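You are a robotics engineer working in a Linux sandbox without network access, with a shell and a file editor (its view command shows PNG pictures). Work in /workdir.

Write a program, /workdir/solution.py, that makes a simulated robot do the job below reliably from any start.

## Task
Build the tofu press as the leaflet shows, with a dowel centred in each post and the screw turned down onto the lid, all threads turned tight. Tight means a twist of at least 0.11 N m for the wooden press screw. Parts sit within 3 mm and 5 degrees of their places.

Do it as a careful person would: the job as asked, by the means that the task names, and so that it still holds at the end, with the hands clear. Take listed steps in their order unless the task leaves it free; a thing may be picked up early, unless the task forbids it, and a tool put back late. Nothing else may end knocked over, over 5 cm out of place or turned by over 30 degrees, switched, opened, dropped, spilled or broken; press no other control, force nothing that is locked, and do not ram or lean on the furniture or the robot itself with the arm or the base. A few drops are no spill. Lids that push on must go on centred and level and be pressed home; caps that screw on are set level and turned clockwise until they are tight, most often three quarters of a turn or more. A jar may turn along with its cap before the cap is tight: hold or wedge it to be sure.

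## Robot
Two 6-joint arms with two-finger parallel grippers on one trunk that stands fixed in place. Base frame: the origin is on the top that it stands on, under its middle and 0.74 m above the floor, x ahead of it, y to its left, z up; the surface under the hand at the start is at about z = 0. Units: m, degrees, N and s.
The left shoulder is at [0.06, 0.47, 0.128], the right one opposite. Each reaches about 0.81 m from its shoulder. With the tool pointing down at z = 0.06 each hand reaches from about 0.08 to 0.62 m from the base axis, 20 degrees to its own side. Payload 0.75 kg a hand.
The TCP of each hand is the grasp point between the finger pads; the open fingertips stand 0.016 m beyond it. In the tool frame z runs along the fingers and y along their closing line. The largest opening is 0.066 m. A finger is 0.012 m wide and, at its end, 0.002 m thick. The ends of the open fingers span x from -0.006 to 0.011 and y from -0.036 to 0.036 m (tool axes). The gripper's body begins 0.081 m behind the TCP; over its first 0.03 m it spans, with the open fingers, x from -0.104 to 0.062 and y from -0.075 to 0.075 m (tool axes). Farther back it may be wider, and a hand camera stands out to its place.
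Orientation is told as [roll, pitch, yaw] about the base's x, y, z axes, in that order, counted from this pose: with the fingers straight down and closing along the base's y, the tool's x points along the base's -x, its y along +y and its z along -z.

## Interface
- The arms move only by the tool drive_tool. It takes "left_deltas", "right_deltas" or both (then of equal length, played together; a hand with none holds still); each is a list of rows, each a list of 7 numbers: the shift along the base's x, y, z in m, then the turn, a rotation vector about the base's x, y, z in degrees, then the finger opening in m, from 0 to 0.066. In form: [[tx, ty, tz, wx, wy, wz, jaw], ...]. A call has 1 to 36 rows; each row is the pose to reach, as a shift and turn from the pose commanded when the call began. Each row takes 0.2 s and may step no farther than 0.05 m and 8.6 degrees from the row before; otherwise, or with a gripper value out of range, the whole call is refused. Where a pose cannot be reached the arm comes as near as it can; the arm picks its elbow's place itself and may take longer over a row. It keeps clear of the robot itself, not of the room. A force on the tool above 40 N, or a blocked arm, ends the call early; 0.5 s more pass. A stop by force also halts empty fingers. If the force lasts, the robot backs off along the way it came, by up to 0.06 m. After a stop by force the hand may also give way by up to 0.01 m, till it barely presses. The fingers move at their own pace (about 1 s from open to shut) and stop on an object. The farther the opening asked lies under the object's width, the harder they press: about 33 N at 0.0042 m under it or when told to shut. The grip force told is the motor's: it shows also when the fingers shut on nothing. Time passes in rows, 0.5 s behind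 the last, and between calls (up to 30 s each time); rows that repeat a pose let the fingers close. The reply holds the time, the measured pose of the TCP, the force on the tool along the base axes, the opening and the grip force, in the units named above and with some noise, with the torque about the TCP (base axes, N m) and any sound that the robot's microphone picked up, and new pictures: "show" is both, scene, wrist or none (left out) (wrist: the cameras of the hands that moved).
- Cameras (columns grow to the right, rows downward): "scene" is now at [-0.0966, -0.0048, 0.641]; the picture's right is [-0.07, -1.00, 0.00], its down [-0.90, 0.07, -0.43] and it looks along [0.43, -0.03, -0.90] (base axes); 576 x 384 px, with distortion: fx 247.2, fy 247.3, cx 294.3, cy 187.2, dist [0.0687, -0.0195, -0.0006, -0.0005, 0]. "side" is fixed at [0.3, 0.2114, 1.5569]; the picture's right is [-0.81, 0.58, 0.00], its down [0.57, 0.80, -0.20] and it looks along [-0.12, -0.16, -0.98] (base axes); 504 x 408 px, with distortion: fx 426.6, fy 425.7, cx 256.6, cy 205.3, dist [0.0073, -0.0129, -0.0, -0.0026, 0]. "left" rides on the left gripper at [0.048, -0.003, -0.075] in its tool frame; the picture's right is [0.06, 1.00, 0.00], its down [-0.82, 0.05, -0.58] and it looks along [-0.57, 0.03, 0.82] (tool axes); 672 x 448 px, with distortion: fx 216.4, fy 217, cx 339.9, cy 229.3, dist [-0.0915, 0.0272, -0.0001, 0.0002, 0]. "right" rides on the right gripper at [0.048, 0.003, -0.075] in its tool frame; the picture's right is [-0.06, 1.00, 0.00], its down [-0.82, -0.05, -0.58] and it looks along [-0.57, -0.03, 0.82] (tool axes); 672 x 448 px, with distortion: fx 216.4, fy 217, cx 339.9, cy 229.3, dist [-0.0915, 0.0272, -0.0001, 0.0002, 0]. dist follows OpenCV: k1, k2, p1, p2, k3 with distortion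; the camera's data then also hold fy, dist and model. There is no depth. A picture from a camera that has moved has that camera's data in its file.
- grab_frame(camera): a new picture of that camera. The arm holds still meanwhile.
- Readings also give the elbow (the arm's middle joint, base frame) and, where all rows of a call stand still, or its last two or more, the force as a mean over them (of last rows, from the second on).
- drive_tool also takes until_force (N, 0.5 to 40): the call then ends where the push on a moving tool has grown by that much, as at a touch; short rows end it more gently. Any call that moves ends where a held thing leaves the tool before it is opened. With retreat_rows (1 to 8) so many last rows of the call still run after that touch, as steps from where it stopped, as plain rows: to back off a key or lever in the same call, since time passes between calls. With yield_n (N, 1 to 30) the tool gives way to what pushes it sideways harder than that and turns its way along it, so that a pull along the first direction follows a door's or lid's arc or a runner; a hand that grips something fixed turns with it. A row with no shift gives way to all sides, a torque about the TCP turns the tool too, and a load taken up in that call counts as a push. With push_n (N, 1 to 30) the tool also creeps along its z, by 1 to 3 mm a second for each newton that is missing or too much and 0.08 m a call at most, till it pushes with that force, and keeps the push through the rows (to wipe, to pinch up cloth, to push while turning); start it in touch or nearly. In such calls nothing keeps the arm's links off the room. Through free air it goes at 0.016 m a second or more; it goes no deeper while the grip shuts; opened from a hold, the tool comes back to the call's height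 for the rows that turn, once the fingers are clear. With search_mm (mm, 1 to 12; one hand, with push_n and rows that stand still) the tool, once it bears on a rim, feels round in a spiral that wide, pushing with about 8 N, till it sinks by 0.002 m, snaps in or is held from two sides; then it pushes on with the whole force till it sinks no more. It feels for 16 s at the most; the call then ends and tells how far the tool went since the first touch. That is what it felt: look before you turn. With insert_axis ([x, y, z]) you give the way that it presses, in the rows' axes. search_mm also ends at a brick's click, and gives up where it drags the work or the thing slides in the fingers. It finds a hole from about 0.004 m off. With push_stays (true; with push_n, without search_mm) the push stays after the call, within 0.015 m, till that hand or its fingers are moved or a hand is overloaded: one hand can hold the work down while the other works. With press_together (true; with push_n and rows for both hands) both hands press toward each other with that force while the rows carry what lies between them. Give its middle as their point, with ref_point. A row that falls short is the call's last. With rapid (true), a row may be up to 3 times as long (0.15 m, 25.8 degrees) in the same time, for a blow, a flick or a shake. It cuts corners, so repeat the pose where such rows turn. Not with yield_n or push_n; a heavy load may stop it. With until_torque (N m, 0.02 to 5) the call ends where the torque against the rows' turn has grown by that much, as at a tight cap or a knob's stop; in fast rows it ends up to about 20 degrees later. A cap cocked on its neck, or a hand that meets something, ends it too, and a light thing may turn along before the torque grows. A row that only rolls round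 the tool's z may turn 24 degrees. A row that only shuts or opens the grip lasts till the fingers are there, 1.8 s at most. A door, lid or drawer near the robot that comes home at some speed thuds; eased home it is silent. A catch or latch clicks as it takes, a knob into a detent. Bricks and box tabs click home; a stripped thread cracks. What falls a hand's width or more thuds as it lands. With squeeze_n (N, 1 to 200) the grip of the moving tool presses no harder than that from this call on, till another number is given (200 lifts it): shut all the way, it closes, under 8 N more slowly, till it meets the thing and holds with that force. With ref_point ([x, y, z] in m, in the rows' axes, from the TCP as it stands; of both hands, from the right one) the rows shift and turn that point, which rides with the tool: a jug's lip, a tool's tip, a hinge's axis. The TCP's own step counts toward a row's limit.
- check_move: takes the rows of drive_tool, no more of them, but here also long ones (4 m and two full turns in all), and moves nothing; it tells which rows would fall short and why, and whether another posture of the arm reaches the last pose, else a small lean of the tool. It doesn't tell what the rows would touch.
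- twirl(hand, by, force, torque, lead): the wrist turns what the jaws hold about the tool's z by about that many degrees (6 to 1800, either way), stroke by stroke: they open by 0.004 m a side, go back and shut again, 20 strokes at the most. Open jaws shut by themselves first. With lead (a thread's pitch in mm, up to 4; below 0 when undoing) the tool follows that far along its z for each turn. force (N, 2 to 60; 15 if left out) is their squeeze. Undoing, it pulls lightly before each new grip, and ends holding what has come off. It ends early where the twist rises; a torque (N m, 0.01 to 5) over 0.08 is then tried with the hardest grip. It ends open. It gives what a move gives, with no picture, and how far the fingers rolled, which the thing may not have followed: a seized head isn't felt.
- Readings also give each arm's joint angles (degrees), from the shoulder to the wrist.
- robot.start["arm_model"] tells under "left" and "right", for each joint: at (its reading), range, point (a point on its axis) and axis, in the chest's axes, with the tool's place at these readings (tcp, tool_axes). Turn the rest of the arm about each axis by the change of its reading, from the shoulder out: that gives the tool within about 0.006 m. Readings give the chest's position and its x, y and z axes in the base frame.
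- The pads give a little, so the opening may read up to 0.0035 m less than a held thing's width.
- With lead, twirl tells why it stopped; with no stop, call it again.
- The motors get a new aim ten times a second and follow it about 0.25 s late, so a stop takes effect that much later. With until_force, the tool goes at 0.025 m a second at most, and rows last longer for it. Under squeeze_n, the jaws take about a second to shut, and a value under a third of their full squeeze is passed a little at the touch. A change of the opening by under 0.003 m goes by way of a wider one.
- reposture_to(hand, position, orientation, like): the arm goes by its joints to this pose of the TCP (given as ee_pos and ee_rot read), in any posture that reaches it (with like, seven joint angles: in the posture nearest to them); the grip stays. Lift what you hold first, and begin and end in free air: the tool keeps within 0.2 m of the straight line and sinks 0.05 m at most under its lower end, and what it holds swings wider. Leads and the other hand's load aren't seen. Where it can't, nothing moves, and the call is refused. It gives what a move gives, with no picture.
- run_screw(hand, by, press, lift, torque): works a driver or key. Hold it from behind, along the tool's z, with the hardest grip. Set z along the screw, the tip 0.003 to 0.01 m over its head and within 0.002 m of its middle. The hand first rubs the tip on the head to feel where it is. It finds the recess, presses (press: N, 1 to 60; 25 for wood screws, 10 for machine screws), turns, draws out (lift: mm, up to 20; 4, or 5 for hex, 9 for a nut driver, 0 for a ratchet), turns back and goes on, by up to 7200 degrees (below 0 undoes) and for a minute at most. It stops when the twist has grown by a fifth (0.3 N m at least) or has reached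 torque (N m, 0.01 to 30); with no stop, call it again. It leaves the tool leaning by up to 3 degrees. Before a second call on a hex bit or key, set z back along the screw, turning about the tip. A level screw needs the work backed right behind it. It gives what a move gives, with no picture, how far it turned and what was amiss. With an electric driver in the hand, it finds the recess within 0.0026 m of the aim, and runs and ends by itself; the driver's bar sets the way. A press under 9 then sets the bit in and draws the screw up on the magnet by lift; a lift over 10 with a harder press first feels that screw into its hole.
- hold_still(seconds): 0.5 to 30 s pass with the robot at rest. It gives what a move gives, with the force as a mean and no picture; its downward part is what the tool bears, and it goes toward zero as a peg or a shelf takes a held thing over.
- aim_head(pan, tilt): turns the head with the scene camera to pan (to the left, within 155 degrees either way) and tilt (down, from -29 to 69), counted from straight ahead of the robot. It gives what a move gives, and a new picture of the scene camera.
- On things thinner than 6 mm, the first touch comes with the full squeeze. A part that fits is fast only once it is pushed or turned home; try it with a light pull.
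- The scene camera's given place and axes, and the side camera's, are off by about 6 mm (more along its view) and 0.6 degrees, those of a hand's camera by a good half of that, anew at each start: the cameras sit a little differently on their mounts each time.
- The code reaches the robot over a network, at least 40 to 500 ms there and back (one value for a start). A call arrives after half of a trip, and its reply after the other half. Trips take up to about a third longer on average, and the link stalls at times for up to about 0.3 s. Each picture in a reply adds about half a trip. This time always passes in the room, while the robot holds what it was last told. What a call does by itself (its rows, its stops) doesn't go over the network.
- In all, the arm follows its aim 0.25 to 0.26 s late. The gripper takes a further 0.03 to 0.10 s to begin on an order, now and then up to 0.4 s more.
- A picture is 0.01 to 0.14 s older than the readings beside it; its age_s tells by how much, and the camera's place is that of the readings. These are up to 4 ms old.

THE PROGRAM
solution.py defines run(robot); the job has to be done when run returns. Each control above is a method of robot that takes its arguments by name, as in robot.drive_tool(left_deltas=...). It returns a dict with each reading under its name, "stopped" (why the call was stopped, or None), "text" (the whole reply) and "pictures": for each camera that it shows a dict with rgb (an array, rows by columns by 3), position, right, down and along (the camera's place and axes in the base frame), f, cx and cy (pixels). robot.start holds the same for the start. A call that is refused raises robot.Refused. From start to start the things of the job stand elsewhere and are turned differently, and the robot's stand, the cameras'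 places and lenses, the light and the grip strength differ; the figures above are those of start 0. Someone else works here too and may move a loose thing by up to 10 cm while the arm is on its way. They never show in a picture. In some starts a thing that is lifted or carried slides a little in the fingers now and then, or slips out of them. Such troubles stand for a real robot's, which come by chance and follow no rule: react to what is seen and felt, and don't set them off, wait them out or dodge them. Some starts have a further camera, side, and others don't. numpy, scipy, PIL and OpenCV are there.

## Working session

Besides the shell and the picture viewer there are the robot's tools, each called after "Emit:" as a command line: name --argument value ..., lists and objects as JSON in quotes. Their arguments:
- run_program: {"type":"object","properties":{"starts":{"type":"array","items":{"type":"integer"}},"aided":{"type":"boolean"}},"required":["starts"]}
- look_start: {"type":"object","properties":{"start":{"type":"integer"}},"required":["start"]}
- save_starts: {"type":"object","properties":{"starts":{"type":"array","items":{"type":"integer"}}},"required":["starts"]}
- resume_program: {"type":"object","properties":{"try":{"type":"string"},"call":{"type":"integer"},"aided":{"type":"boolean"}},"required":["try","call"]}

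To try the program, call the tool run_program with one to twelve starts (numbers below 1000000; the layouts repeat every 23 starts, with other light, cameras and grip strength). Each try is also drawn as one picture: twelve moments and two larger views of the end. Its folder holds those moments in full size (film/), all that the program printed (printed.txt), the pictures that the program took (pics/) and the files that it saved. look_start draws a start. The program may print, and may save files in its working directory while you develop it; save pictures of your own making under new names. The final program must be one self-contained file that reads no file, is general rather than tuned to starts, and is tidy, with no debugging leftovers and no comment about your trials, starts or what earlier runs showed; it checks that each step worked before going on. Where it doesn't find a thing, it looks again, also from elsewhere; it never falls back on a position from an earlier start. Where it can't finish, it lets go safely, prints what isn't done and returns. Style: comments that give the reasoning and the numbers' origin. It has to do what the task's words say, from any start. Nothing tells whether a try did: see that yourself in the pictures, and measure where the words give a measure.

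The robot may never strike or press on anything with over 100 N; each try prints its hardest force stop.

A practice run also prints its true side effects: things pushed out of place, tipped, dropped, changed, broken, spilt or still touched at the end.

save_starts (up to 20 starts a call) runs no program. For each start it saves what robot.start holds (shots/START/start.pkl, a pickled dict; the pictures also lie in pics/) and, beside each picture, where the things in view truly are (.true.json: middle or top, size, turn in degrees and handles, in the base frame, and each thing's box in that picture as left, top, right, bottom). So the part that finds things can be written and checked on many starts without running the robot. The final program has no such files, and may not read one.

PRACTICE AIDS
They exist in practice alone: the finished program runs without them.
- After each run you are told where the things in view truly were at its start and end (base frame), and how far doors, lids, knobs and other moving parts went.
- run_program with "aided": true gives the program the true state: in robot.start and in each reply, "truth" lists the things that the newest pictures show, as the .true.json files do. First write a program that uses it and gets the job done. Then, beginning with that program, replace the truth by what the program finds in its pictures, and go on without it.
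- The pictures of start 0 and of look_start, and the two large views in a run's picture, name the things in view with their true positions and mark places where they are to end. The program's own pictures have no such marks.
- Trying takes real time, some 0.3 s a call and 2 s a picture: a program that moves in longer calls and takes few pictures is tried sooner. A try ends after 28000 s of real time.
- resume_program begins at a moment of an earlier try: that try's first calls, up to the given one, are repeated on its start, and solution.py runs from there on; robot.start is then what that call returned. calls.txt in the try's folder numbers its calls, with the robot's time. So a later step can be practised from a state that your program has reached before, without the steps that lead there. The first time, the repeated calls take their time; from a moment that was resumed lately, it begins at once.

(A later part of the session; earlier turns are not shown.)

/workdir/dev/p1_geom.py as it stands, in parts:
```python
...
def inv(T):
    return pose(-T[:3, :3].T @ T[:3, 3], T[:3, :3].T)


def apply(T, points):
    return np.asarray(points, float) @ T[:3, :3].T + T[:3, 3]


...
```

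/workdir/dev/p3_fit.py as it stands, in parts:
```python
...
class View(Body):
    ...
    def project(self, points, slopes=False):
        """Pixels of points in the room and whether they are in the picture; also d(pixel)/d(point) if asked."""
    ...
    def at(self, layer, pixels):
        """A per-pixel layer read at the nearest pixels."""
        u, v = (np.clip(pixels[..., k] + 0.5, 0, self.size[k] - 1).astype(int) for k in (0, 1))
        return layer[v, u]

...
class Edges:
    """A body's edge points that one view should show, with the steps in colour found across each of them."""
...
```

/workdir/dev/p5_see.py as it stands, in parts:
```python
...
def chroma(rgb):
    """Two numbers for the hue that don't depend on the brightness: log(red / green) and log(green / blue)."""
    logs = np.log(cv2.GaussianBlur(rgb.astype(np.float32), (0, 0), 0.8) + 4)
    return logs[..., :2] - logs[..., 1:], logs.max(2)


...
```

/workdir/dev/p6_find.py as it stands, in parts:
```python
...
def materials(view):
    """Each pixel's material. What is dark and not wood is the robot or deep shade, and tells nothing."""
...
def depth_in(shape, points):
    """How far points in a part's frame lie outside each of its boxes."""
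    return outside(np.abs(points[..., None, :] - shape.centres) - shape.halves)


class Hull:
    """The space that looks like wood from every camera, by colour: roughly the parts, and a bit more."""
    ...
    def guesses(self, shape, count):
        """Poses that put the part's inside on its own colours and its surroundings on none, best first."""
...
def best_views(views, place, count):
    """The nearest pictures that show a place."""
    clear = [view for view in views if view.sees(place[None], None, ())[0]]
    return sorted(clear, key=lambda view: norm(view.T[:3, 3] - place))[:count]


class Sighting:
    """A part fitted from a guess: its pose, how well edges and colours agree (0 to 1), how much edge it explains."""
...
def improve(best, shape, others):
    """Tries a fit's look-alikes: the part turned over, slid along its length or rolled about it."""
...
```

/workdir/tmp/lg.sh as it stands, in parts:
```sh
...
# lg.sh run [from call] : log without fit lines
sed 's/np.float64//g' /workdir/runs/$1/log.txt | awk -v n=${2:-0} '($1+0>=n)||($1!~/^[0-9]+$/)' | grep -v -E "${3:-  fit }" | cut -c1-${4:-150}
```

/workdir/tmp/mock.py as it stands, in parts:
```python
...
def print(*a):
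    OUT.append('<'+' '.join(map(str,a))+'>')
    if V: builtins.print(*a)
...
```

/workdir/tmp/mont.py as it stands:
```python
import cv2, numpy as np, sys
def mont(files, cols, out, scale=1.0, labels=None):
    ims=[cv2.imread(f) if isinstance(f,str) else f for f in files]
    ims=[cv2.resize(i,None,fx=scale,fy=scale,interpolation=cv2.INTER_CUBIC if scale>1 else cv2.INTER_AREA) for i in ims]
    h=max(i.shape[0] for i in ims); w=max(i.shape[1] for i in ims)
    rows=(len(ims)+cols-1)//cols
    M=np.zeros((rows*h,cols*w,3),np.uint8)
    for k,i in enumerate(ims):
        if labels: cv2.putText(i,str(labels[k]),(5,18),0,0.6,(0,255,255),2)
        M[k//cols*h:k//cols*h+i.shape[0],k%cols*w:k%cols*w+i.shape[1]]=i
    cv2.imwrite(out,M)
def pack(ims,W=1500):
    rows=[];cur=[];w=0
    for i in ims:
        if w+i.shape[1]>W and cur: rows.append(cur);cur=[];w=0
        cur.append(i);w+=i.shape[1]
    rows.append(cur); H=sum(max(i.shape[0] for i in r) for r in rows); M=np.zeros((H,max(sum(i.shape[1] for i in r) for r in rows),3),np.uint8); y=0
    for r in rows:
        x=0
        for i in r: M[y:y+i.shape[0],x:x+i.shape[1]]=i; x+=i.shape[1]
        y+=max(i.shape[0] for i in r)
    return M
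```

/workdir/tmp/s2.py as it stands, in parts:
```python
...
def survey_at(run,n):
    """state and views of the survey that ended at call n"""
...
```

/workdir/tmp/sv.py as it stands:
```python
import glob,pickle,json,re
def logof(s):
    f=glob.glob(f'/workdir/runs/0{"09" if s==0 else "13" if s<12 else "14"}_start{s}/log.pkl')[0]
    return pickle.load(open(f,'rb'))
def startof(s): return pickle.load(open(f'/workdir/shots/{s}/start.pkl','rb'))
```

Emit:
run_program --starts '[100,101,102,103,104,105,106,107]' --aided true

```text
start 100: the program ran to its end; ended at 1837 s after 961 calls; force stops 0; side effects: none; picture: runs/030_start100/film.png
truly, at the start (base frame, m): tofu press base middle [0.356, 0.089, 0.02], turned 170.0 degrees; long mould side middle [0.446, 0.425, 0.04], turned -89.0 degrees; short mould side middle [0.321, 0.432, 0.038], turned -89.0 degrees; press post middle [0.474, -0.198, 0.092], turned 9.0 degrees; beam dowel middle [0.336, -0.241, 0.024], turned -91.0 degrees; long mould side middle [0.386, 0.424, 0.04], turned -89.0 degrees; short mould side middle [0.261, 0.431, 0.038], turned -89.0 degrees; press post middle [0.513, -0.458, 0.082], turned -20.0 degrees; beam dowel middle [0.334, -0.311, 0.024], turned -91.0 degrees; mould lid middle [0.226, 0.276, 0.048], turned -19.0 degrees; press beam middle [0.213, -0.26, 0.024], turned 89.0 degrees; wooden press screw middle [0.5, -0.377, 0.039], turned -66.0 degrees; blue draining board middle [0.352, 0.368, 0.011], turned -89.0 degrees; tofu press leaflet middle [0.623, 0.005, 0.133], turned -88.0 degrees; blue draining board middle [0.349, -0.342, 0.018], turned -91.0 degrees
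truly, at the end (base frame, m): tofu press base middle [0.25, -0.01, 0.02], turned -179.0 degrees; long mould side middle [0.248, 0.035, 0.065], turned 1.0 degrees; short mould side middle [0.31, -0.01, 0.068], turned 92.0 degrees; press post middle [0.362, -0.007, 0.088], turned 1.0 degrees; beam dowel middle [0.31, -0.223, 0.016], turned -56.0 degrees; long mould side middle [0.251, -0.056, 0.065], turned 1.0 degrees; short mould side middle [0.19, -0.012, 0.068], turned -89.0 degrees; press post middle [0.138, -0.012, 0.088], turned 1.0 degrees; beam dowel middle [0.138, -0.013, 0.146], turned 2.0 degrees; mould lid middle [0.25, -0.01, 0.078], turned 2.0 degrees; press beam middle [0.251, -0.009, 0.135], turned 1.0 degrees; wooden press screw middle [0.5, -0.377, 0.039], turned -66.0 degrees; blue draining board middle [0.352, 0.368, 0.011], turned -89.0 degrees; blue draining board middle [0.349, -0.342, 0.018], turned -91.0 degrees
55 trouble: the right hand stopped: stopped in row 13 (right hand): the held thing left the tool; the commanded pose is now the measured one
56 while clearing up: the beam isn't in the hand
520 trouble: the dowel can't be taken where it lies
564 trouble: the dowel can't be taken where it lies
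607 trouble: the dowel can't be taken where it lies
651 trouble: the dowel can't be taken where it lies
694 trouble: the dowel can't be taken where it lies
739 trouble: the dowel can't be taken where it lies
783 trouble: the dowel can't be taken where it lies
827 trouble: the dowel can't be taken where it lies
871 trouble: the dowel can't be taken where it lies
915 trouble: the dowel can't be taken where it lies
959 trouble: the dowel can't be taken where it lies
961 Not done: a dowel isn't in its place; a screw isn't in its place; the screw isn't tight
961 1837s END cpu 281

start 101: the program ran to its end; ended at 1610 s after 835 calls; force stops 0; side effects: none; picture: runs/030_start101/film.png
truly, at the start (base frame, m): tofu press base middle [0.256, 0.014, 0.02], turned -100.0 degrees; long mould side middle [0.462, 0.404, 0.04], turned -86.0 degrees; short mould side middle [0.337, 0.405, 0.038], turned -86.0 degrees; press post middle [0.075, -0.157, 0.082], turned -38.0 degrees; beam dowel middle [0.349, -0.205, 0.024], turned -91.0 degrees; long mould side middle [0.402, 0.4, 0.04], turned -86.0 degrees; short mould side middle [0.277, 0.401, 0.038], turned -86.0 degrees; press post middle [0.621, -0.197, 0.016], turned 90.0 degrees; beam dowel middle [0.348, -0.275, 0.024], turned -91.0 degrees; mould lid middle [0.112, 0.247, 0.038], turned -145.0 degrees; press beam middle [0.27, -0.426, 0.028], turned 53.0 degrees; wooden press screw middle [0.537, -0.335, 0.039], turned -85.0 degrees; blue draining board middle [0.363, -0.306, 0.018], turned -91.0 degrees; blue draining board middle [0.371, 0.343, 0.011], turned -86.0 degrees
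truly, at the end (base frame, m): tofu press base middle [0.252, -0.01, 0.02], turned 176.0 degrees; long mould side middle [0.256, 0.034, 0.065], turned 176.0 degrees; short mould side middle [0.193, -0.006, 0.068], turned -95.0 degrees; press post middle [0.365, -0.018, 0.088], turned 176.0 degrees; beam dowel middle [0.366, -0.018, 0.146], turned -5.0 degrees; long mould side middle [0.249, -0.056, 0.065], turned -4.0 degrees; short mould side middle [0.312, -0.015, 0.068], turned 86.0 degrees; press post middle [0.141, -0.001, 0.088], turned -4.0 degrees; beam dowel middle [0.141, -0.001, 0.146], turned 176.0 degrees; mould lid middle [0.253, -0.011, 0.078], turned -5.0 degrees; press beam middle [0.253, -0.01, 0.135], turned 175.0 degrees; wooden press screw middle [0.253, -0.01, 0.155], turned 60.0 degrees; blue draining board middle [0.371, 0.343, 0.011], turned -86.0 degrees; blue draining board middle [0.363, -0.306, 0.018], turned -91.0 degrees
835 The press is built and its screw is tight.
835 1610s END cpu 234

start 102: the program ran to its end; ended at 1236 s after 704 calls; force stops 0; side effects: none; picture: runs/030_start102/film.png
truly, at the start (base frame, m): tofu press base middle [0.29, 0.034, 0.02], turned 12.0 degrees; long mould side middle [0.395, 0.48, 0.04], turned -88.0 degrees; short mould side middle [0.269, 0.486, 0.038], turned -88.0 degrees; press post middle [0.426, -0.348, 0.092], turned -36.0 degrees; beam dowel middle [0.29, -0.179, 0.024], turned -90.0 degrees; long mould side middle [0.335, 0.478, 0.04], turned -88.0 degrees; short mould side middle [0.209, 0.485, 0.038], turned -88.0 degrees; press post middle [0.414, -0.254, 0.092], turned -126.0 degrees; beam dowel middle [0.29, -0.249, 0.024], turned -90.0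 degrees; mould lid middle [0.291, 0.235, 0.044], turned -83.0 degrees; press beam middle [0.205, -0.28, 0.033], turned -90.0 degrees; wooden press screw middle [0.441, -0.462, 0.039], turned -174.0 degrees; tofu press leaflet middle [0.567, -0.01, 0.133], turned -94.0 degrees; blue draining board middle [0.301, 0.422, 0.011], turned -88.0 degrees; blue draining board middle [0.305, -0.28, 0.018], turned -90.0 degrees
truly, at the end (base frame, m): tofu press base middle [0.259, -0.006, 0.02], turned -1.0 degrees; long mould side middle [0.26, 0.039, 0.065], turned 179.0 degrees; short mould side middle [0.199, -0.005, 0.068], turned 89.0 degrees; press post middle [0.373, -0.008, 0.088], turned -2.0 degrees; beam dowel middle [0.372, -0.007, 0.146], turned 179.0 degrees; long mould side middle [0.259, -0.051, 0.065], turned 179.0 degrees; short mould side middle [0.32, -0.007, 0.068], turned 89.0 degrees; press post middle [0.148, -0.004, 0.088], turned -1.0 degrees; beam dowel middle [0.147, -0.003, 0.146], turned 180.0 degrees; mould lid middle [0.26, -0.006, 0.078], turned 179.0 degrees; press beam middle [0.26, -0.006, 0.135], turned 179.0 degrees; wooden press screw middle [0.26, -0.006, 0.155], turned 5.0 degrees; blue draining board middle [0.301, 0.422, 0.011], turned -88.0 degrees; blue draining board middle [0.305, -0.279, 0.018], turned -90.0 degrees
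704 The press is built and its screw is tight.
704 1236s END cpu 185

start 103: the program ran to its end; ended at 1488 s after 808 calls; force stops 0; side effects: none; picture: runs/030_start103/film.png
truly, at the start (base frame, m): tofu press base middle [0.378, 0.007, 0.02], turned -89.0 degrees; long mould side middle [0.462, 0.43, 0.04], turned -94.0 degrees; short mould side middle [0.338, 0.449, 0.038], turned -94.0 degrees; press post middle [0.337, -0.274, 0.092], turned 120.0 degrees; beam dowel middle [0.252, -0.198, 0.024], turned -89.0 degrees; long mould side middle [0.402, 0.434, 0.04], turned -94.0 degrees; short mould side middle [0.278, 0.454, 0.038], turned -94.0 degrees; press post middle [0.575, -0.329, 0.082], turned 61.0 degrees; beam dowel middle [0.254, -0.268, 0.024], turned -89.0 degrees; mould lid middle [0.135, 0.112, 0.038], turned -90.0 degrees; press beam middle [0.135, -0.125, 0.025], turned -81.0 degrees; wooden press screw middle [0.525, -0.475, 0.039], turned 69.0 degrees; blue draining board middle [0.363, 0.382, 0.011], turned -94.0 degrees; blue draining board middle [0.269, -0.299, 0.018], turned -89.0 degrees; tofu press leaflet middle [0.629, 0.05, 0.133], turned -91.0 degrees
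truly, at the end (base frame, m): tofu press base middle [0.243, -0.001, 0.02], turned -180.0 degrees; long mould side middle [0.244, 0.044, 0.065], turned -180.0 degrees; short mould side middle [0.185, -0.001, 0.068], turned 90.0 degrees; press post middle [0.132, 0.0, 0.088], turned 180.0 degrees; beam dowel middle [0.355, -0.002, 0.146], turned 179.0 degrees; long mould side middle [0.244, -0.046, 0.065], turned 0.0 degrees; short mould side middle [0.304, -0.001, 0.068], turned -90.0 degrees; press post middle [0.356, -0.001, 0.088], turned 180.0 degrees; beam dowel middle [0.131, 0.0, 0.146], turned 179.0 degrees; mould lid middle [0.244, 0.0, 0.078], turned 0.0 degrees; press beam middle [0.243, -0.001, 0.135], turned 0.0 degrees; wooden press screw middle [0.243, -0.001, 0.155], turned -173.0 degrees; blue draining board middle [0.363, 0.382, 0.011], turned -94.0 degrees; blue draining board middle [0.269, -0.298, 0.018], turned -89.0 degrees
85 trouble: the press isn't where it was
808 The press is built and its screw is tight.
808 1488s END cpu 201

start 104: the program ran to its end; ended at 1185 s after 548 calls; force stops 0; side effects: none; picture: runs/030_start104/film.png
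truly, at the start (base frame, m): tofu press base middle [0.213, 0.058, 0.02], turned 104.0 degrees; long mould side middle [0.409, 0.475, 0.04], turned -81.0 degrees; short mould side middle [0.284, 0.465, 0.038], turned -81.0 degrees; press post middle [0.138, -0.167, 0.082], turned 159.0 degrees; beam dowel middle [0.34, -0.229, 0.024], turned -90.0 degrees; long mould side middle [0.349, 0.466, 0.04], turned -81.0 degrees; short mould side middle [0.224, 0.456, 0.038], turned -81.0 degrees; press post middle [0.348, -0.436, 0.092], turned 69.0 degrees; beam dowel middle [0.34, -0.299, 0.024], turned -90.0 degrees; mould lid middle [0.421, 0.06, 0.038], turned -63.0 degrees; press beam middle [0.52, -0.364, 0.015], turned 88.0 degrees; wooden press screw middle [0.409, -0.507, 0.039], turned -17.0 degrees; blue draining board middle [0.355, -0.33, 0.018], turned -90.0 degrees; blue draining board middle [0.323, 0.406, 0.011], turned -81.0 degrees; tofu press leaflet middle [0.605, 0.034, 0.133], turned -90.0 degrees
truly, at the end (base frame, m): tofu press base middle [0.213, 0.058, 0.02], turned 104.0 degrees; long mould side middle [0.409, 0.475, 0.04], turned -81.0 degrees; short mould side middle [0.284, 0.465, 0.038], turned -81.0 degrees; press post middle [0.138, -0.167, 0.082], turned 159.0 degrees; beam dowel middle [0.34, -0.229, 0.024], turned -90.0 degrees; long mould side middle [0.349, 0.466, 0.04], turned -81.0 degrees; short mould side middle [0.224, 0.456, 0.038], turned -81.0 degrees; press post middle [0.348, -0.436, 0.092], turned 69.0 degrees; beam dowel middle [0.34, -0.299, 0.024], turned -90.0 degrees; mould lid middle [0.432, 0.205, 0.038], turned -84.0 degrees; press beam middle [0.52, -0.364, 0.015], turned 88.0 degrees; wooden press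 screw middle [0.409, -0.507, 0.039], turned -17.0 degrees; blue draining board middle [0.323, 0.406, 0.011], turned -81.0 degrees; blue draining board middle [0.355, -0.33, 0.018], turned -90.0 degrees
62 trouble: the screw can't be taken where it lies
106 trouble: the screw can't be taken where it lies
150 trouble: the screw can't be taken where it lies
194 trouble: the screw can't be taken where it lies
238 trouble: the screw can't be taken where it lies
282 trouble: the screw can't be taken where it lies
326 trouble: the screw can't be taken where it lies
370 trouble: the screw can't be taken where it lies
414 trouble: the screw can't be taken where it lies
458 trouble: the screw can't be taken where it lies
502 trouble: the screw can't be taken where it lies
546 trouble: the screw can't be taken where it lies
548 Not done: a long side isn't in its place; a long side isn't in its place; a short side isn't in its place; a short side isn't in its place; a lid isn't in its place; a post isn't in its place; a post isn't in its place; a beam isn't in its place; a dowel isn't in its place; a dowel isn't in its place; a screw isn't in its place; the screw isn't tight
548 1185s END cpu 262

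start 105: the program ran to its end; ended at 1259 s after 717 calls; force stops 0; side effects: none; picture: runs/030_start105/film.png
truly, at the start (base frame, m): tofu press base middle [0.306, 0.031, 0.02], turned 149.0 degrees; long mould side middle [0.43, 0.461, 0.04], turned -88.0 degrees; short mould side middle [0.305, 0.467, 0.038], turned -88.0 degrees; press post middle [0.596, -0.317, 0.082], turned -56.0 degrees; beam dowel middle [0.334, -0.271, 0.024], turned -96.0 degrees; long mould side middle [0.37, 0.459, 0.04], turned -88.0 degrees; short mould side middle [0.245, 0.465, 0.038], turned -88.0 degrees; press post middle [0.529, -0.282, 0.082], turned -92.0 degrees; beam dowel middle [0.326, -0.341, 0.024], turned -96.0 degrees; mould lid middle [0.596, 0.338, 0.038], turned -122.0 degrees; press beam middle [0.202, -0.332, 0.027], turned 95.0 degrees; wooden press screw middle [0.36, -0.446, 0.049], turned 109.0 degrees; tofu press leaflet middle [0.627, -0.021, 0.133], turned -92.0 degrees; blue draining board middle [0.337, 0.403, 0.011], turned -88.0 degrees; blue draining board middle [0.338, -0.373, 0.018], turned -96.0 degrees
truly, at the end (base frame, m): tofu press base middle [0.247, -0.011, 0.02], turned -179.0 degrees; long mould side middle [0.248, -0.056, 0.065], turned -179.0 degrees; short mould side middle [0.188, -0.013, 0.068], turned -89.0 degrees; press post middle [0.135, -0.014, 0.088], turned 1.0 degrees; beam dowel middle [0.135, -0.014, 0.146], turned -179.0 degrees; long mould side middle [0.246, 0.033, 0.065], turned 1.0 degrees; short mould side middle [0.308, -0.011, 0.068], turned 91.0 degrees; press post middle [0.359, -0.009, 0.088], turned 1.0 degrees; beam dowel middle [0.359, -0.008, 0.146], turned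 -179.0 degrees; mould lid middle [0.248, -0.011, 0.078], turned -179.0 degrees; press beam middle [0.246, -0.011, 0.135], turned -179.0 degrees; wooden press screw middle [0.246, -0.011, 0.155], turned -168.0 degrees; blue draining board middle [0.337, 0.403, 0.011], turned -88.0 degrees; blue draining board middle [0.338, -0.372, 0.018], turned -96.0 degrees
717 The press is built and its screw is tight.
717 1259s END cpu 194

start 106: the program ran to its end; ended at 1385 s after 836 calls; force stops 0; side effects: none; picture: runs/030_start106/film.png
truly, at the start (base frame, m): tofu press base middle [0.199, 0.077, 0.02], turned -96.0 degrees; long mould side middle [0.416, 0.473, 0.04], turned -97.0 degrees; short mould side middle [0.293, 0.497, 0.038], turned -97.0 degrees; press post middle [0.362, -0.085, 0.082], turned -128.0 degrees; beam dowel middle [0.34, -0.179, 0.024], turned -90.0 degrees; long mould side middle [0.357, 0.48, 0.04], turned -97.0 degrees; short mould side middle [0.234, 0.504, 0.038], turned -97.0 degrees; press post middle [0.314, -0.424, 0.092], turned -16.0 degrees; beam dowel middle [0.34, -0.249, 0.024], turned -90.0 degrees; mould lid middle [0.39, 0.081, 0.038], turned 27.0 degrees; press beam middle [0.226, -0.222, 0.031], turned 102.0 degrees; wooden press screw middle [0.504, -0.453, 0.039], turned 30.0 degrees; blue draining board middle [0.316, 0.429, 0.011], turned -97.0 degrees; blue draining board middle [0.355, -0.28, 0.018], turned -90.0 degrees; tofu press leaflet middle [0.6, 0.116, 0.133], turned -98.0 degrees
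truly, at the end (base frame, m): tofu press base middle [0.251, -0.005, 0.02], turned 179.0 degrees; long mould side middle [0.251, 0.039, 0.065], turned 179.0 degrees; short mould side middle [0.191, -0.005, 0.068], turned -90.0 degrees; press post middle [0.138, -0.004, 0.088], turned -1.0 degrees; beam dowel middle [0.362, -0.007, 0.146], turned 180.0 degrees; long mould side middle [0.251, -0.051, 0.065], turned -1.0 degrees; short mould side middle [0.311, -0.006, 0.068], turned 89.0 degrees; press post middle [0.362, -0.006, 0.088], turned 0.0 degrees; beam dowel middle [0.138, -0.003, 0.146], turned 179.0 degrees; mould lid middle [0.251, -0.006, 0.078], turned -1.0 degrees; press beam middle [0.25, -0.006, 0.135], turned 180.0 degrees; wooden press screw middle [0.25, -0.006, 0.155], turned 127.0 degrees; blue draining board middle [0.316, 0.429, 0.011], turned -97.0 degrees; blue draining board middle [0.355, -0.279, 0.018], turned -90.0 degrees
836 The press is built and its screw is tight.
836 1384s END cpu 218

start 107: the program ran to its end; ended at 1272 s after 756 calls; force stops 0; side effects: none; picture: runs/030_start107/film.png
truly, at the start (base frame, m): tofu press base middle [0.403, 0.042, 0.02], turned 99.0 degrees; long mould side middle [0.396, 0.441, 0.04], turned -100.0 degrees; short mould side middle [0.274, 0.473, 0.038], turned -100.0 degrees; press post middle [0.628, -0.426, 0.082], turned -108.0 degrees; beam dowel middle [0.334, -0.27, 0.024], turned -87.0 degrees; long mould side middle [0.337, 0.452, 0.04], turned -100.0 degrees; short mould side middle [0.215, 0.484, 0.038], turned -100.0 degrees; press post middle [0.602, -0.347, 0.013], turned -110.0 degrees; beam dowel middle [0.337, -0.34, 0.024], turned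 -87.0 degrees; mould lid middle [0.328, 0.251, 0.048], turned 3.0 degrees; press beam middle [0.198, -0.258, 0.021], turned -99.0 degrees; wooden press screw middle [0.364, -0.406, 0.049], turned 22.0 degrees; blue draining board middle [0.292, 0.404, 0.011], turned -100.0 degrees; tofu press leaflet middle [0.63, 0.029, 0.133], turned -91.0 degrees; blue draining board middle [0.353, -0.37, 0.018], turned -87.0 degrees
truly, at the end (base frame, m): tofu press base middle [0.252, -0.012, 0.02], turned -180.0 degrees; long mould side middle [0.252, -0.058, 0.065], turned 0.0 degrees; short mould side middle [0.191, -0.013, 0.068], turned 90.0 degrees; press post middle [0.365, -0.012, 0.088], turned 0.0 degrees; beam dowel middle [0.139, -0.014, 0.146], turned 0.0 degrees; long mould side middle [0.252, 0.033, 0.065], turned 0.0 degrees; short mould side middle [0.313, -0.013, 0.068], turned -90.0 degrees; press post middle [0.139, -0.013, 0.088], turned 0.0 degrees; beam dowel middle [0.365, -0.012, 0.146], turned 0.0 degrees; mould lid middle [0.251, -0.011, 0.078], turned -180.0 degrees; press beam middle [0.252, -0.013, 0.135], turned 180.0 degrees; wooden press screw middle [0.252, -0.013, 0.155], turned 66.0 degrees; blue draining board middle [0.292, 0.404, 0.011], turned -100.0 degrees; blue draining board middle [0.353, -0.37, 0.018], turned -87.0 degrees
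756 The press is built and its screw is tight.
756 1272s END cpu 204
```

```bash
cd /workdir; cd runs; sed -n '1,/^106 /p' 030_start104/log.txt | sed 's/np.float64//; s/array//g' | cut -c1-170 | tail -40; grep -E '^106 .*screw' 030_start104/log.txt | cut -c1-170; echo; grep -E 'dowel' 030_start100/log.txt | grep -v ' fit ' | sed 's/np.float64//; s/array//g' | cut -c1-150 | head -24; cd ../tmp; timeout 100 python3 g2.py 030 2>&1 | tail -12 | cut -c1-220
```

```text
46 87s survey [9, 9] [225.92  57.58  20.07]
46 87s found beam ((0.79), ([ 534.68, -363.48,   14.17]), ([-0.  , -0.01,  1.  ]))
46 87s found lid ((0.84), ([433.6 ,  60.43,  38.23]), ([ 0.  , -0.02,  1.  ]))
46 87s found post ((0.8), ([ 362.08, -435.83,   91.07]), ([-0.,  0.,  1.]))
46 87s found post ((0.75), ([ 150.94, -166.88,   81.09]), ([-0.,  0.,  1.]))
46 87s found long side ((0.77), ([361.89, 467.51,  40.27]), ([ 0.01, -0.01,  1.  ]))
46 87s found long side ((0.73), ([420.66, 477.02,  42.54]), ([ 0.01, -0.01,  1.  ]))
46 87s found short side ((0.72), ([235.02, 457.05,  37.14]), ([-0.01,  0.02,  1.  ]))
46 87s found short side ((0.84), ([295.03, 466.73,  37.03]), ([-0.  ,  0.02,  1.  ]))
46 87s found screw ((0.69), ([225.88, 163.08,  17.98]), ([-0.98,  0.18,  0.05]))
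46 87s found dowel ((0.9), ([ 353.02, -228.97,   23.95]), ([ 0.06, -0.02,  1.  ]))
46 87s found dowel ((0.9), ([ 353.19, -299.25,   24.09]), ([-0.14, -0.01,  0.99]))
46 87s MARK move
46 87s ASIDE lid left [433.6   60.43  38.23] [ 0.   -0.02  1.  ] [438.43 202.45  37.5 ] [0. 0. 1.]
48 121s spot lid 0.83 [-3.6 -1.9 0.4 | -0.2 -0.3 -0.4]
50 123s spot lid 0.81 [0.2 0.2 -0.0 | -0.2 0.2 0.0]
51 125s at grasp lid [0.7 -0.0 -0.3 | 0.2 -0.0 -0.3]
54 128s grip lid 0.84 [-0.8 0.2 0.1 | -0.1 0.3 0.3] 0.0395
56 131s grip lid 0.86 [-0.0 0.1 -0.1 | 0.1 -0.1 -0.0] 0.0395
61 138s spot lid 0.88 [2.6 -0.0 0.5 | 0.4 -1.0 -0.3]
62 142s MARK move
62 142s PRINT trouble: the screw can't be taken where it lies
62 142s MARK trouble
106 229s survey again 1 0.93 [225.64  57.5   20.19] 104.4
106 229s again screw 0.54 [0.3 0.3 0.4 | 0.1 -0.1 -1.4]
106 229s found screw (np.float64(0.67), array([225.18, 166.73,  20.94]), array([-0.19, -0.98,  0.08]))
106 229s PRINT trouble: the screw can't be taken where it lies

46 86s found dowel ((0.91), ([ 331.69, -310.84,   24.49]), ([-0.08, -0.01,  1.  ]))
46 86s found dowel ((0.88), ([ 334.19, -240.37,   22.94]), ([ 0.01, -0.01,  1.  ]))
102 220s again dowel 0.92 [-0.0 -0.2 0.2 | -0.1 0.1 0.0]
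102 220s again dowel 0.0 [-2.3 -0.6 -2.9 | -0.0 -1.1 0.6]
102 220s found dowel ((0.88), ([ 307.34, -223.13,   15.54]), ([-0.08, -0.02,  1.  ]))
464 849s PLAN dowel right 3.83 cost 0.15 [112.    0.  127.7]
466 852s spot dowel 0.81 [-0.5 0.1 -1.7 | -0.0 -0.3 0.2]
468 854s spot dowel 0.8 [-0.1 0.1 -1.0 | -0.0 -1.1 0.0]
469 856s at grasp dowel [0.4 0.3 -0.5 | -0.1 0.0 0.2]
472 859s grip dowel 0.7 [-0.2 -0.1 -0.2 | 0.0 -0.4 -0.2] 0.0104
496 888s SEAT dowel 0.8 [-0.8 -20.5 -1.3 | 2.3 0.3 0.1] err [ 0.4 -0.5  0.4]
498 898s REFIT dowel 1 1.2465726356996392 [  0.  -26.5  10. ]
500 903s SEAT dowel 0.61 [0.1 -19.0 -1.6 | 1.2 0.3 -0.7] err [-0.5 -2.   0.1]
502 905s SEAT dowel 0.67 [0.0 -19.2 -1.9 | 1.6 0.4 -0.2] err [-0.4 -1.8 -0.2]
503 907s at grasp dowel [-0.4 0.8 0.5 | -0.3 0.1 -0.3]
518 926s SEAT dowel 0.72 [-0.5 -0.1 -1.5 | -1.7 0.2 0.6] err [ 0.5 -0.9  0.2]
520 936s PRINT trouble: the dowel can't be taken where it lies
564 1018s again dowel 0.74 [0.4 -0.2 -0.4 | 1.9 0.2 -0.6]
564 1018s again dowel 0.92 [0.8 1.0 -1.4 | -0.3 0.6 -0.2]
564 1018s PRINT trouble: the dowel can't be taken where it lies
607 1104s again dowel 0.72 [0.5 -0.1 -0.5 | 1.7 0.1 -0.5]
607 1104s again dowel 0.92 [-0.2 -0.1 0.8 | -0.5 -0.2 -0.0]
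607 1104s PRINT trouble: the dowel can't be taken where it lies
651 1193s again dowel 0.7 [0.5 -0.1 -0.5 | 1.4 0.0 0.3]
30_start100 beam dowel 54 55 [ 0.34 -0.24  0.02] 10 -91.0 -> [0.309, -0.224, 0.016] 135 -56.0 hand 0.14
```

```bash
cd /workdir/tmp; cat st.py | head -40; cat > t1.py <<'E'
from s2 import *
import st
J,views,tr=survey_at('030_start104',46)
p=J.kinds['screw'][0]
known=[J.base,J.leaflet]+[q for q in J.parts if q.T is not None and q.name not in('screw','dowel')]
hull=Hull(views,(0,-0.64,0.002),(0.72,0.64,0.2),known+J.fixtures[:1],J.leaflet)
def share(T):
    core=apply(T,p.shape.bulk+0.8*(p.shape.skin-p.shape.bulk)); return sum((depth_in(o.shape,apply(inv(o.T),core)).min(-1)<0).mean() for o in known)
for T in hull.guesses(p.shape,3):
    s=Sighting(best_views(views,T[:3,3],6),p.shape,T,known); i=improve(s,p.shape,known); print('  ',(T[:3,3]*1e3).round(),T[:3,2].round(2),'->',round(s.quality,2),round(i.quality,2),round(i.merit),(i.T[:3,3]*1e3).round(),i.T[:3,2].round(2),round(share(i.T),2))
print(share(p.T))
ims=[]
for v in best_views(views,p.T[:3,3],6):
    im=v.rgb[...,::-1].copy(); e=Edges(v,p,known+[p],2)
    for u in e.pixels.astype(int): im[u[1],u[0]]=(0,255,0)
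    px=v.project(p.T[None,:3,3])[0][0].astype(int); x0,y0=np.clip(px-[50,50],0,[572,348]); ims.append(cv2.resize(im[y0:y0+100,x0:x0+100],None,fx=2,fy=2))
J,views,tr=survey_at('030_start100',564); p=[q for q in J.kinds['dowel'] if q.seat is None][0]; im2=[]
for v in best_views(views,p.T[:3,3],6):
    im=v.rgb[...,::-1].copy(); px=v.project(p.T[None,:3,3])[0][0].astype(int); x0,y0=np.clip(px-[50,50],0,[572,348]); im2.append(cv2.resize(im[y0:y0+100,x0:x0+100],None,fx=2,fy=2))
cv2.imwrite('a.png',np.vstack([np.hstack(ims),np.hstack(im2)]))
E
timeout 300 python3 t1.py 2>&1 | tail -25 | cut -c1-200
```

```text
import sys; sys.path.insert(0,'/workdir/tmp')
from mont import *
from sv import *
exec(compile(open('/workdir/solution.py').read(),'solution.py','exec'))
import builtins; print=builtins.print
def log(*a): print(*a)
_show=show
def loadall(f):
    out=[]
    with open(f,'rb') as h:
        while True:
            try: out.append(pickle.load(h))
            except EOFError: return out
_P={}
def picsof(run):
    if run not in _P:
        c=f'/workdir/runs/{run}/sums.pkl'
        if not os.path.exists(c): pickle.dump({int(cv2.imread(f)[::7,::7].sum()):f for f in glob.glob(f'/workdir/runs/{run}/pics/*.png')},open(c,'wb'))
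        _P[run]=pickle.load(open(c,'rb')),{r[0]:r for r in loadall(f'/workdir/runs/{run}/replies.pkl')}
    return _P[run]
class Replay:
    r=None;t=0
    def __init__(s,run,n): s.run,s.n=run,n
    def grab_frame(s,camera):
        s.n+=1; S,R=picsof(s.run); o=dict(R[s.n][3]); o['pictures']={c:{**p,'rgb':cv2.imread(S[p['rgb']])[...,::-1]} for c,p in o['pictures'].items()}; return o
def state(run,n,m=''):
    global PX
    PX=Replay(run,n); return restore(f'/workdir/runs/{run}/st/{m}{n}.pkl')
def replay(run,n):
    J,name,a=state(run,n,'m'); os.chdir('/workdir/tmp'); return J,a,getattr(J,name)(*a)
survey again 1 0.93 [225.78  57.46  20.09] 104.3
   [230. 200.  41.] [-0.05 -0.19  0.98] -> 0.23 0.23 0 [224. 197.  36.] [ 0.02 -0.13  0.99] 0.04
   [226. 192.  82.] [0.28 0.05 0.96] -> 0.17 0.29 0 [231. 192.  86.] [-0.21 -0.21 -0.95] 0.0
   [194. 168.  38.] [0.02 0.05 1.  ] -> 0.26 0.36 0 [195. 168.  51.] [-0.1  -0.28 -0.95] 0.22
   [236. 190.  61.] [0.98 0.07 0.2 ] -> 0.33 0.38 0 [243. 186.  43.] [ 0.97  0.24 -0.06] 0.35
   [245. 194.  61.] [-0.94 -0.28  0.2 ] -> 0.3 0.63 18 [225. 165.  19.] [-0.96 -0.25  0.1 ] 0.23
   [282. 111. 102.] [ 0.03 -0.88  0.48] -> 0.19 0.25 0 [266. 111. 101.] [-0.14 -0.68  0.72] 0.0
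   [260. 190.  93.] [ 0.16  0.09 -0.98] -> 0.31 0.33 0 [261. 190.  59.] [ 0.03 -0.   -1.  ] 0.23
   [224. 196.  89.] [ 0.13 -0.1  -0.99] -> 0.24 0.31 0 [226. 179.  40.] [ 0.22 -0.3  -0.93] 0.34
   [278. 125.  92.] [-0.48  0.88  0.01] -> 0.18 0.22 0 [264. 129.  89.] [-0.43  0.86  0.26] 0.0
0.25471698113207547
survey again 1 0.89 [250.17  -8.45  19.92] -179.0
```

View /workdir/tmp/a.png

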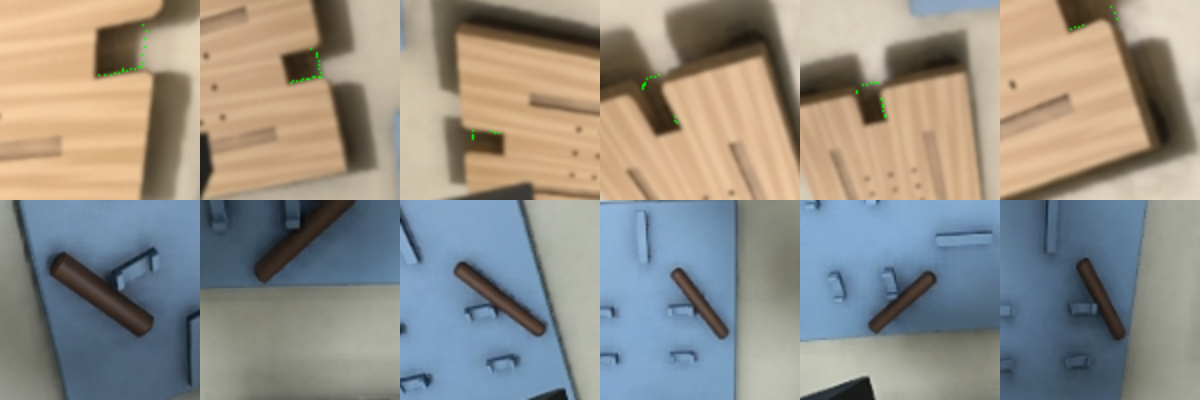

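```bash
cd /workdir/tmp; cat > t1.py <<'E'
from s2 import *
import st
J,views,tr=survey_at('030_start104',46)
p=J.kinds['screw'][0]
known=[J.base,J.leaflet]+[q for q in J.parts if q.T is not None and q.name not in('screw','dowel')]
hull=Hull(views,(0,-0.64,0.002),(0.72,0.64,0.2),known+J.fixtures[:1],J.leaflet)
f=hull.field.max(2)[::-1,::-1]; im=np.stack([f[...,3],f[...,0],f[...,2]],-1); a=cv2.resize((im*255).astype(np.uint8),None,fx=3,fy=3,interpolation=0)
P=np.array([.23,.2,.06]); ims=[]
pal=np.array([[0,200,255],[0,255,255],[0,0,255],[0,60,120],[255,0,0],[128,128,128],[255,255,255],[0,0,0],[0,0,0]],np.uint8)
for P in (P,np.array([.422,-.507,.04])):
  for v in best_views(views,P,4):
    px=v.project(P[None])[0][0].astype(int); x0,y0=np.clip(px-[48,48],0,[576,352]); ims.append(np.vstack([v.rgb[y0:y0+96,x0:x0+96,::-1],pal[materials(v)][y0:y0+96,x0:x0+96]]))
cv2.imwrite('a.png',np.vstack([a[:,:768],np.hstack(ims)]))
for run,n in (('030_start104',46),('030_start100',564),('030_start101',46)):
    J,views,tr=survey_at(run,n); out=[]
    for p in J.parts:
        if p.T is None: continue
        vs=best_views(views,p.T[:3,3],6); o=[b for b in [J.base,J.leaflet]+J.parts if b.T is not None]
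        out.append(f'{p.name[:2]} {sum(Edges(v,p,o,0).share.sum() for v in vs)/sum(Edges(v,p,[p],0).share.sum() for v in vs):.2f}')
    print(*out)
E
timeout 300 python3 t1.py 2>&1 | tail -25 | cut -c1-200
```

```text
survey again 1 0.93 [225.78  57.46  20.09] 104.3
survey again 1 0.93 [225.78  57.46  20.09] 104.3
lo 1.00 lo 0.99 sh 1.00 sh 1.00 li 1.00 po 1.00 po 1.00 be 1.00 do 1.00 do 1.00 sc 0.12
survey again 1 0.89 [250.17  -8.45  19.92] -179.0
lo 0.30 lo 0.32 sh 0.39 sh 0.37 li 0.22 po 0.42 po 0.40 be 0.85 do 0.61 do 1.00 sc 1.00
survey again 1 0.94 [255.23  15.88  19.96] 81.1
lo 1.00 lo 1.00 sh 1.00 sh 1.00 li 1.00 po 1.00 po 0.78 be 1.00 do 1.00 do 1.00 sc 1.00
```

View /workdir/tmp/a.png

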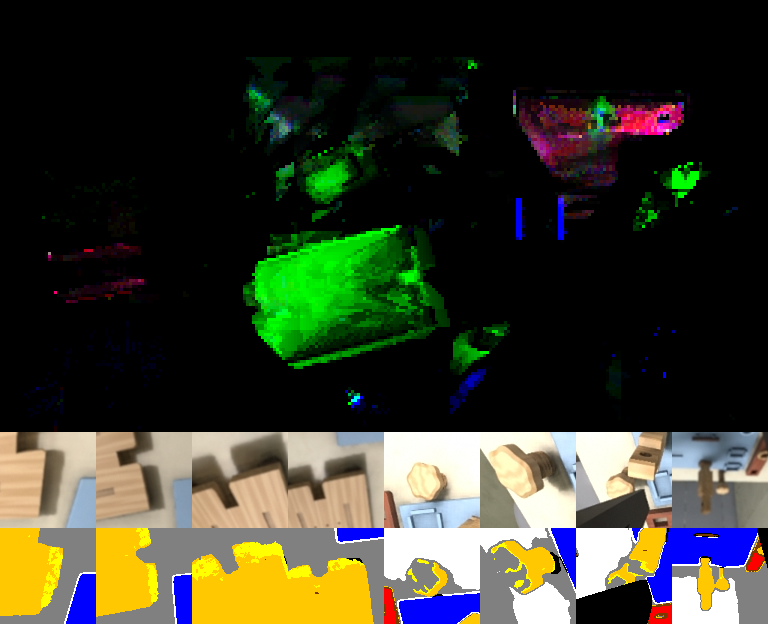

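```bash
cd /workdir/tmp; cat > t1.py <<'E'
from s2 import *
import st
st.log=lambda *a:0
J,views,tr=survey_at('030_start104',46)
P=np.array([.422,-.507,.078])
for v in best_views(views,P,3):
    px=v.project(P[None]+np.array([[0,0,0],[.008,0,0],[0,.008,0],[0,-.06,-.078],[.06,0,-.078]]))[0]
    print(v.at(v.rgb,px).tolist(),np.round(v.at(chroma(v.rgb)[0],px)-v.arm.white,2).tolist(),v.arm.white.round(2))
import glob
for run in sorted(os.listdir('/workdir/runs')):
    if run[:3] in('028','029','030'):
        fs=sorted(glob.glob(f'/workdir/runs/{run}/pics/*.png')); fs=[f for f in fs if 'left' in f or 'right' in f][2:22]
        c=[(cv2.imread(f).max(2)>=250).mean() for f in fs]; print(run[2:3]+run[-3:],f'{np.median(c):.2f}/{max(c):.2f}',end='  ')
E
timeout 300 python3 t1.py 2>&1 | tail -25 | cut -c1-700
```

```text
[[251, 232, 172], [255, 245, 184], [249, 230, 171], [255, 255, 253], [255, 253, 222]] [[0.019999999552965164, 0.15000000596046448], [-0.019999999552965164, 0.14000000059604645], [0.019999999552965164, 0.15000000596046448], [-0.05999999865889549, -0.12999999523162842], [-0.05000000074505806, -0.009999999776482582]] [0.06 0.14]
[[252, 229, 171], [255, 245, 187], [255, 232, 176], [255, 255, 200], [255, 254, 225]] [[0.029999999329447746, 0.14000000059604645], [-0.019999999552965164, 0.12999999523162842], [0.03999999910593033, 0.14000000059604645], [-0.05999999865889549, 0.10999999940395355], [-0.05999999865889549, -0.019999999552965164]] [0.06 0.14]
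[[245, 212, 165], [238, 205, 160], [237, 201, 154], [170, 158, 137], [196, 195, 185]] [[0.10000000149011612, 0.12999999523162842], [0.10000000149011612, 0.12999999523162842], [0.11999999731779099, 0.15000000596046448], [0.029999999329447746, 0.029999999329447746], [-0.03999999910593033, -0.05999999865889549]] [0.04 0.11]
8t27 0.00/0.13  8t28 0.00/0.00  8t29 0.00/0.00  8t32 0.00/0.00  8t38 0.00/0.05  8t42 0.00/0.07  8t45 0.00/0.02  8t56 0.00/0.00  9t27 0.00/0.13  9t47 0.00/0.00  9t48 0.00/0.00  9t50 0.00/0.00  9t51 0.00/0.02  9t52 0.00/0.00  9t55 0.00/0.02  9t68 0.00/0.00  0100 0.00/0.00  0101 0.00/0.00  0102 0.00/0.00  0103 0.00/0.00  0104 0.08/0.22  0105 0.00/0.07  0106 0.00/0.00  0107 0.00/0.00  
```

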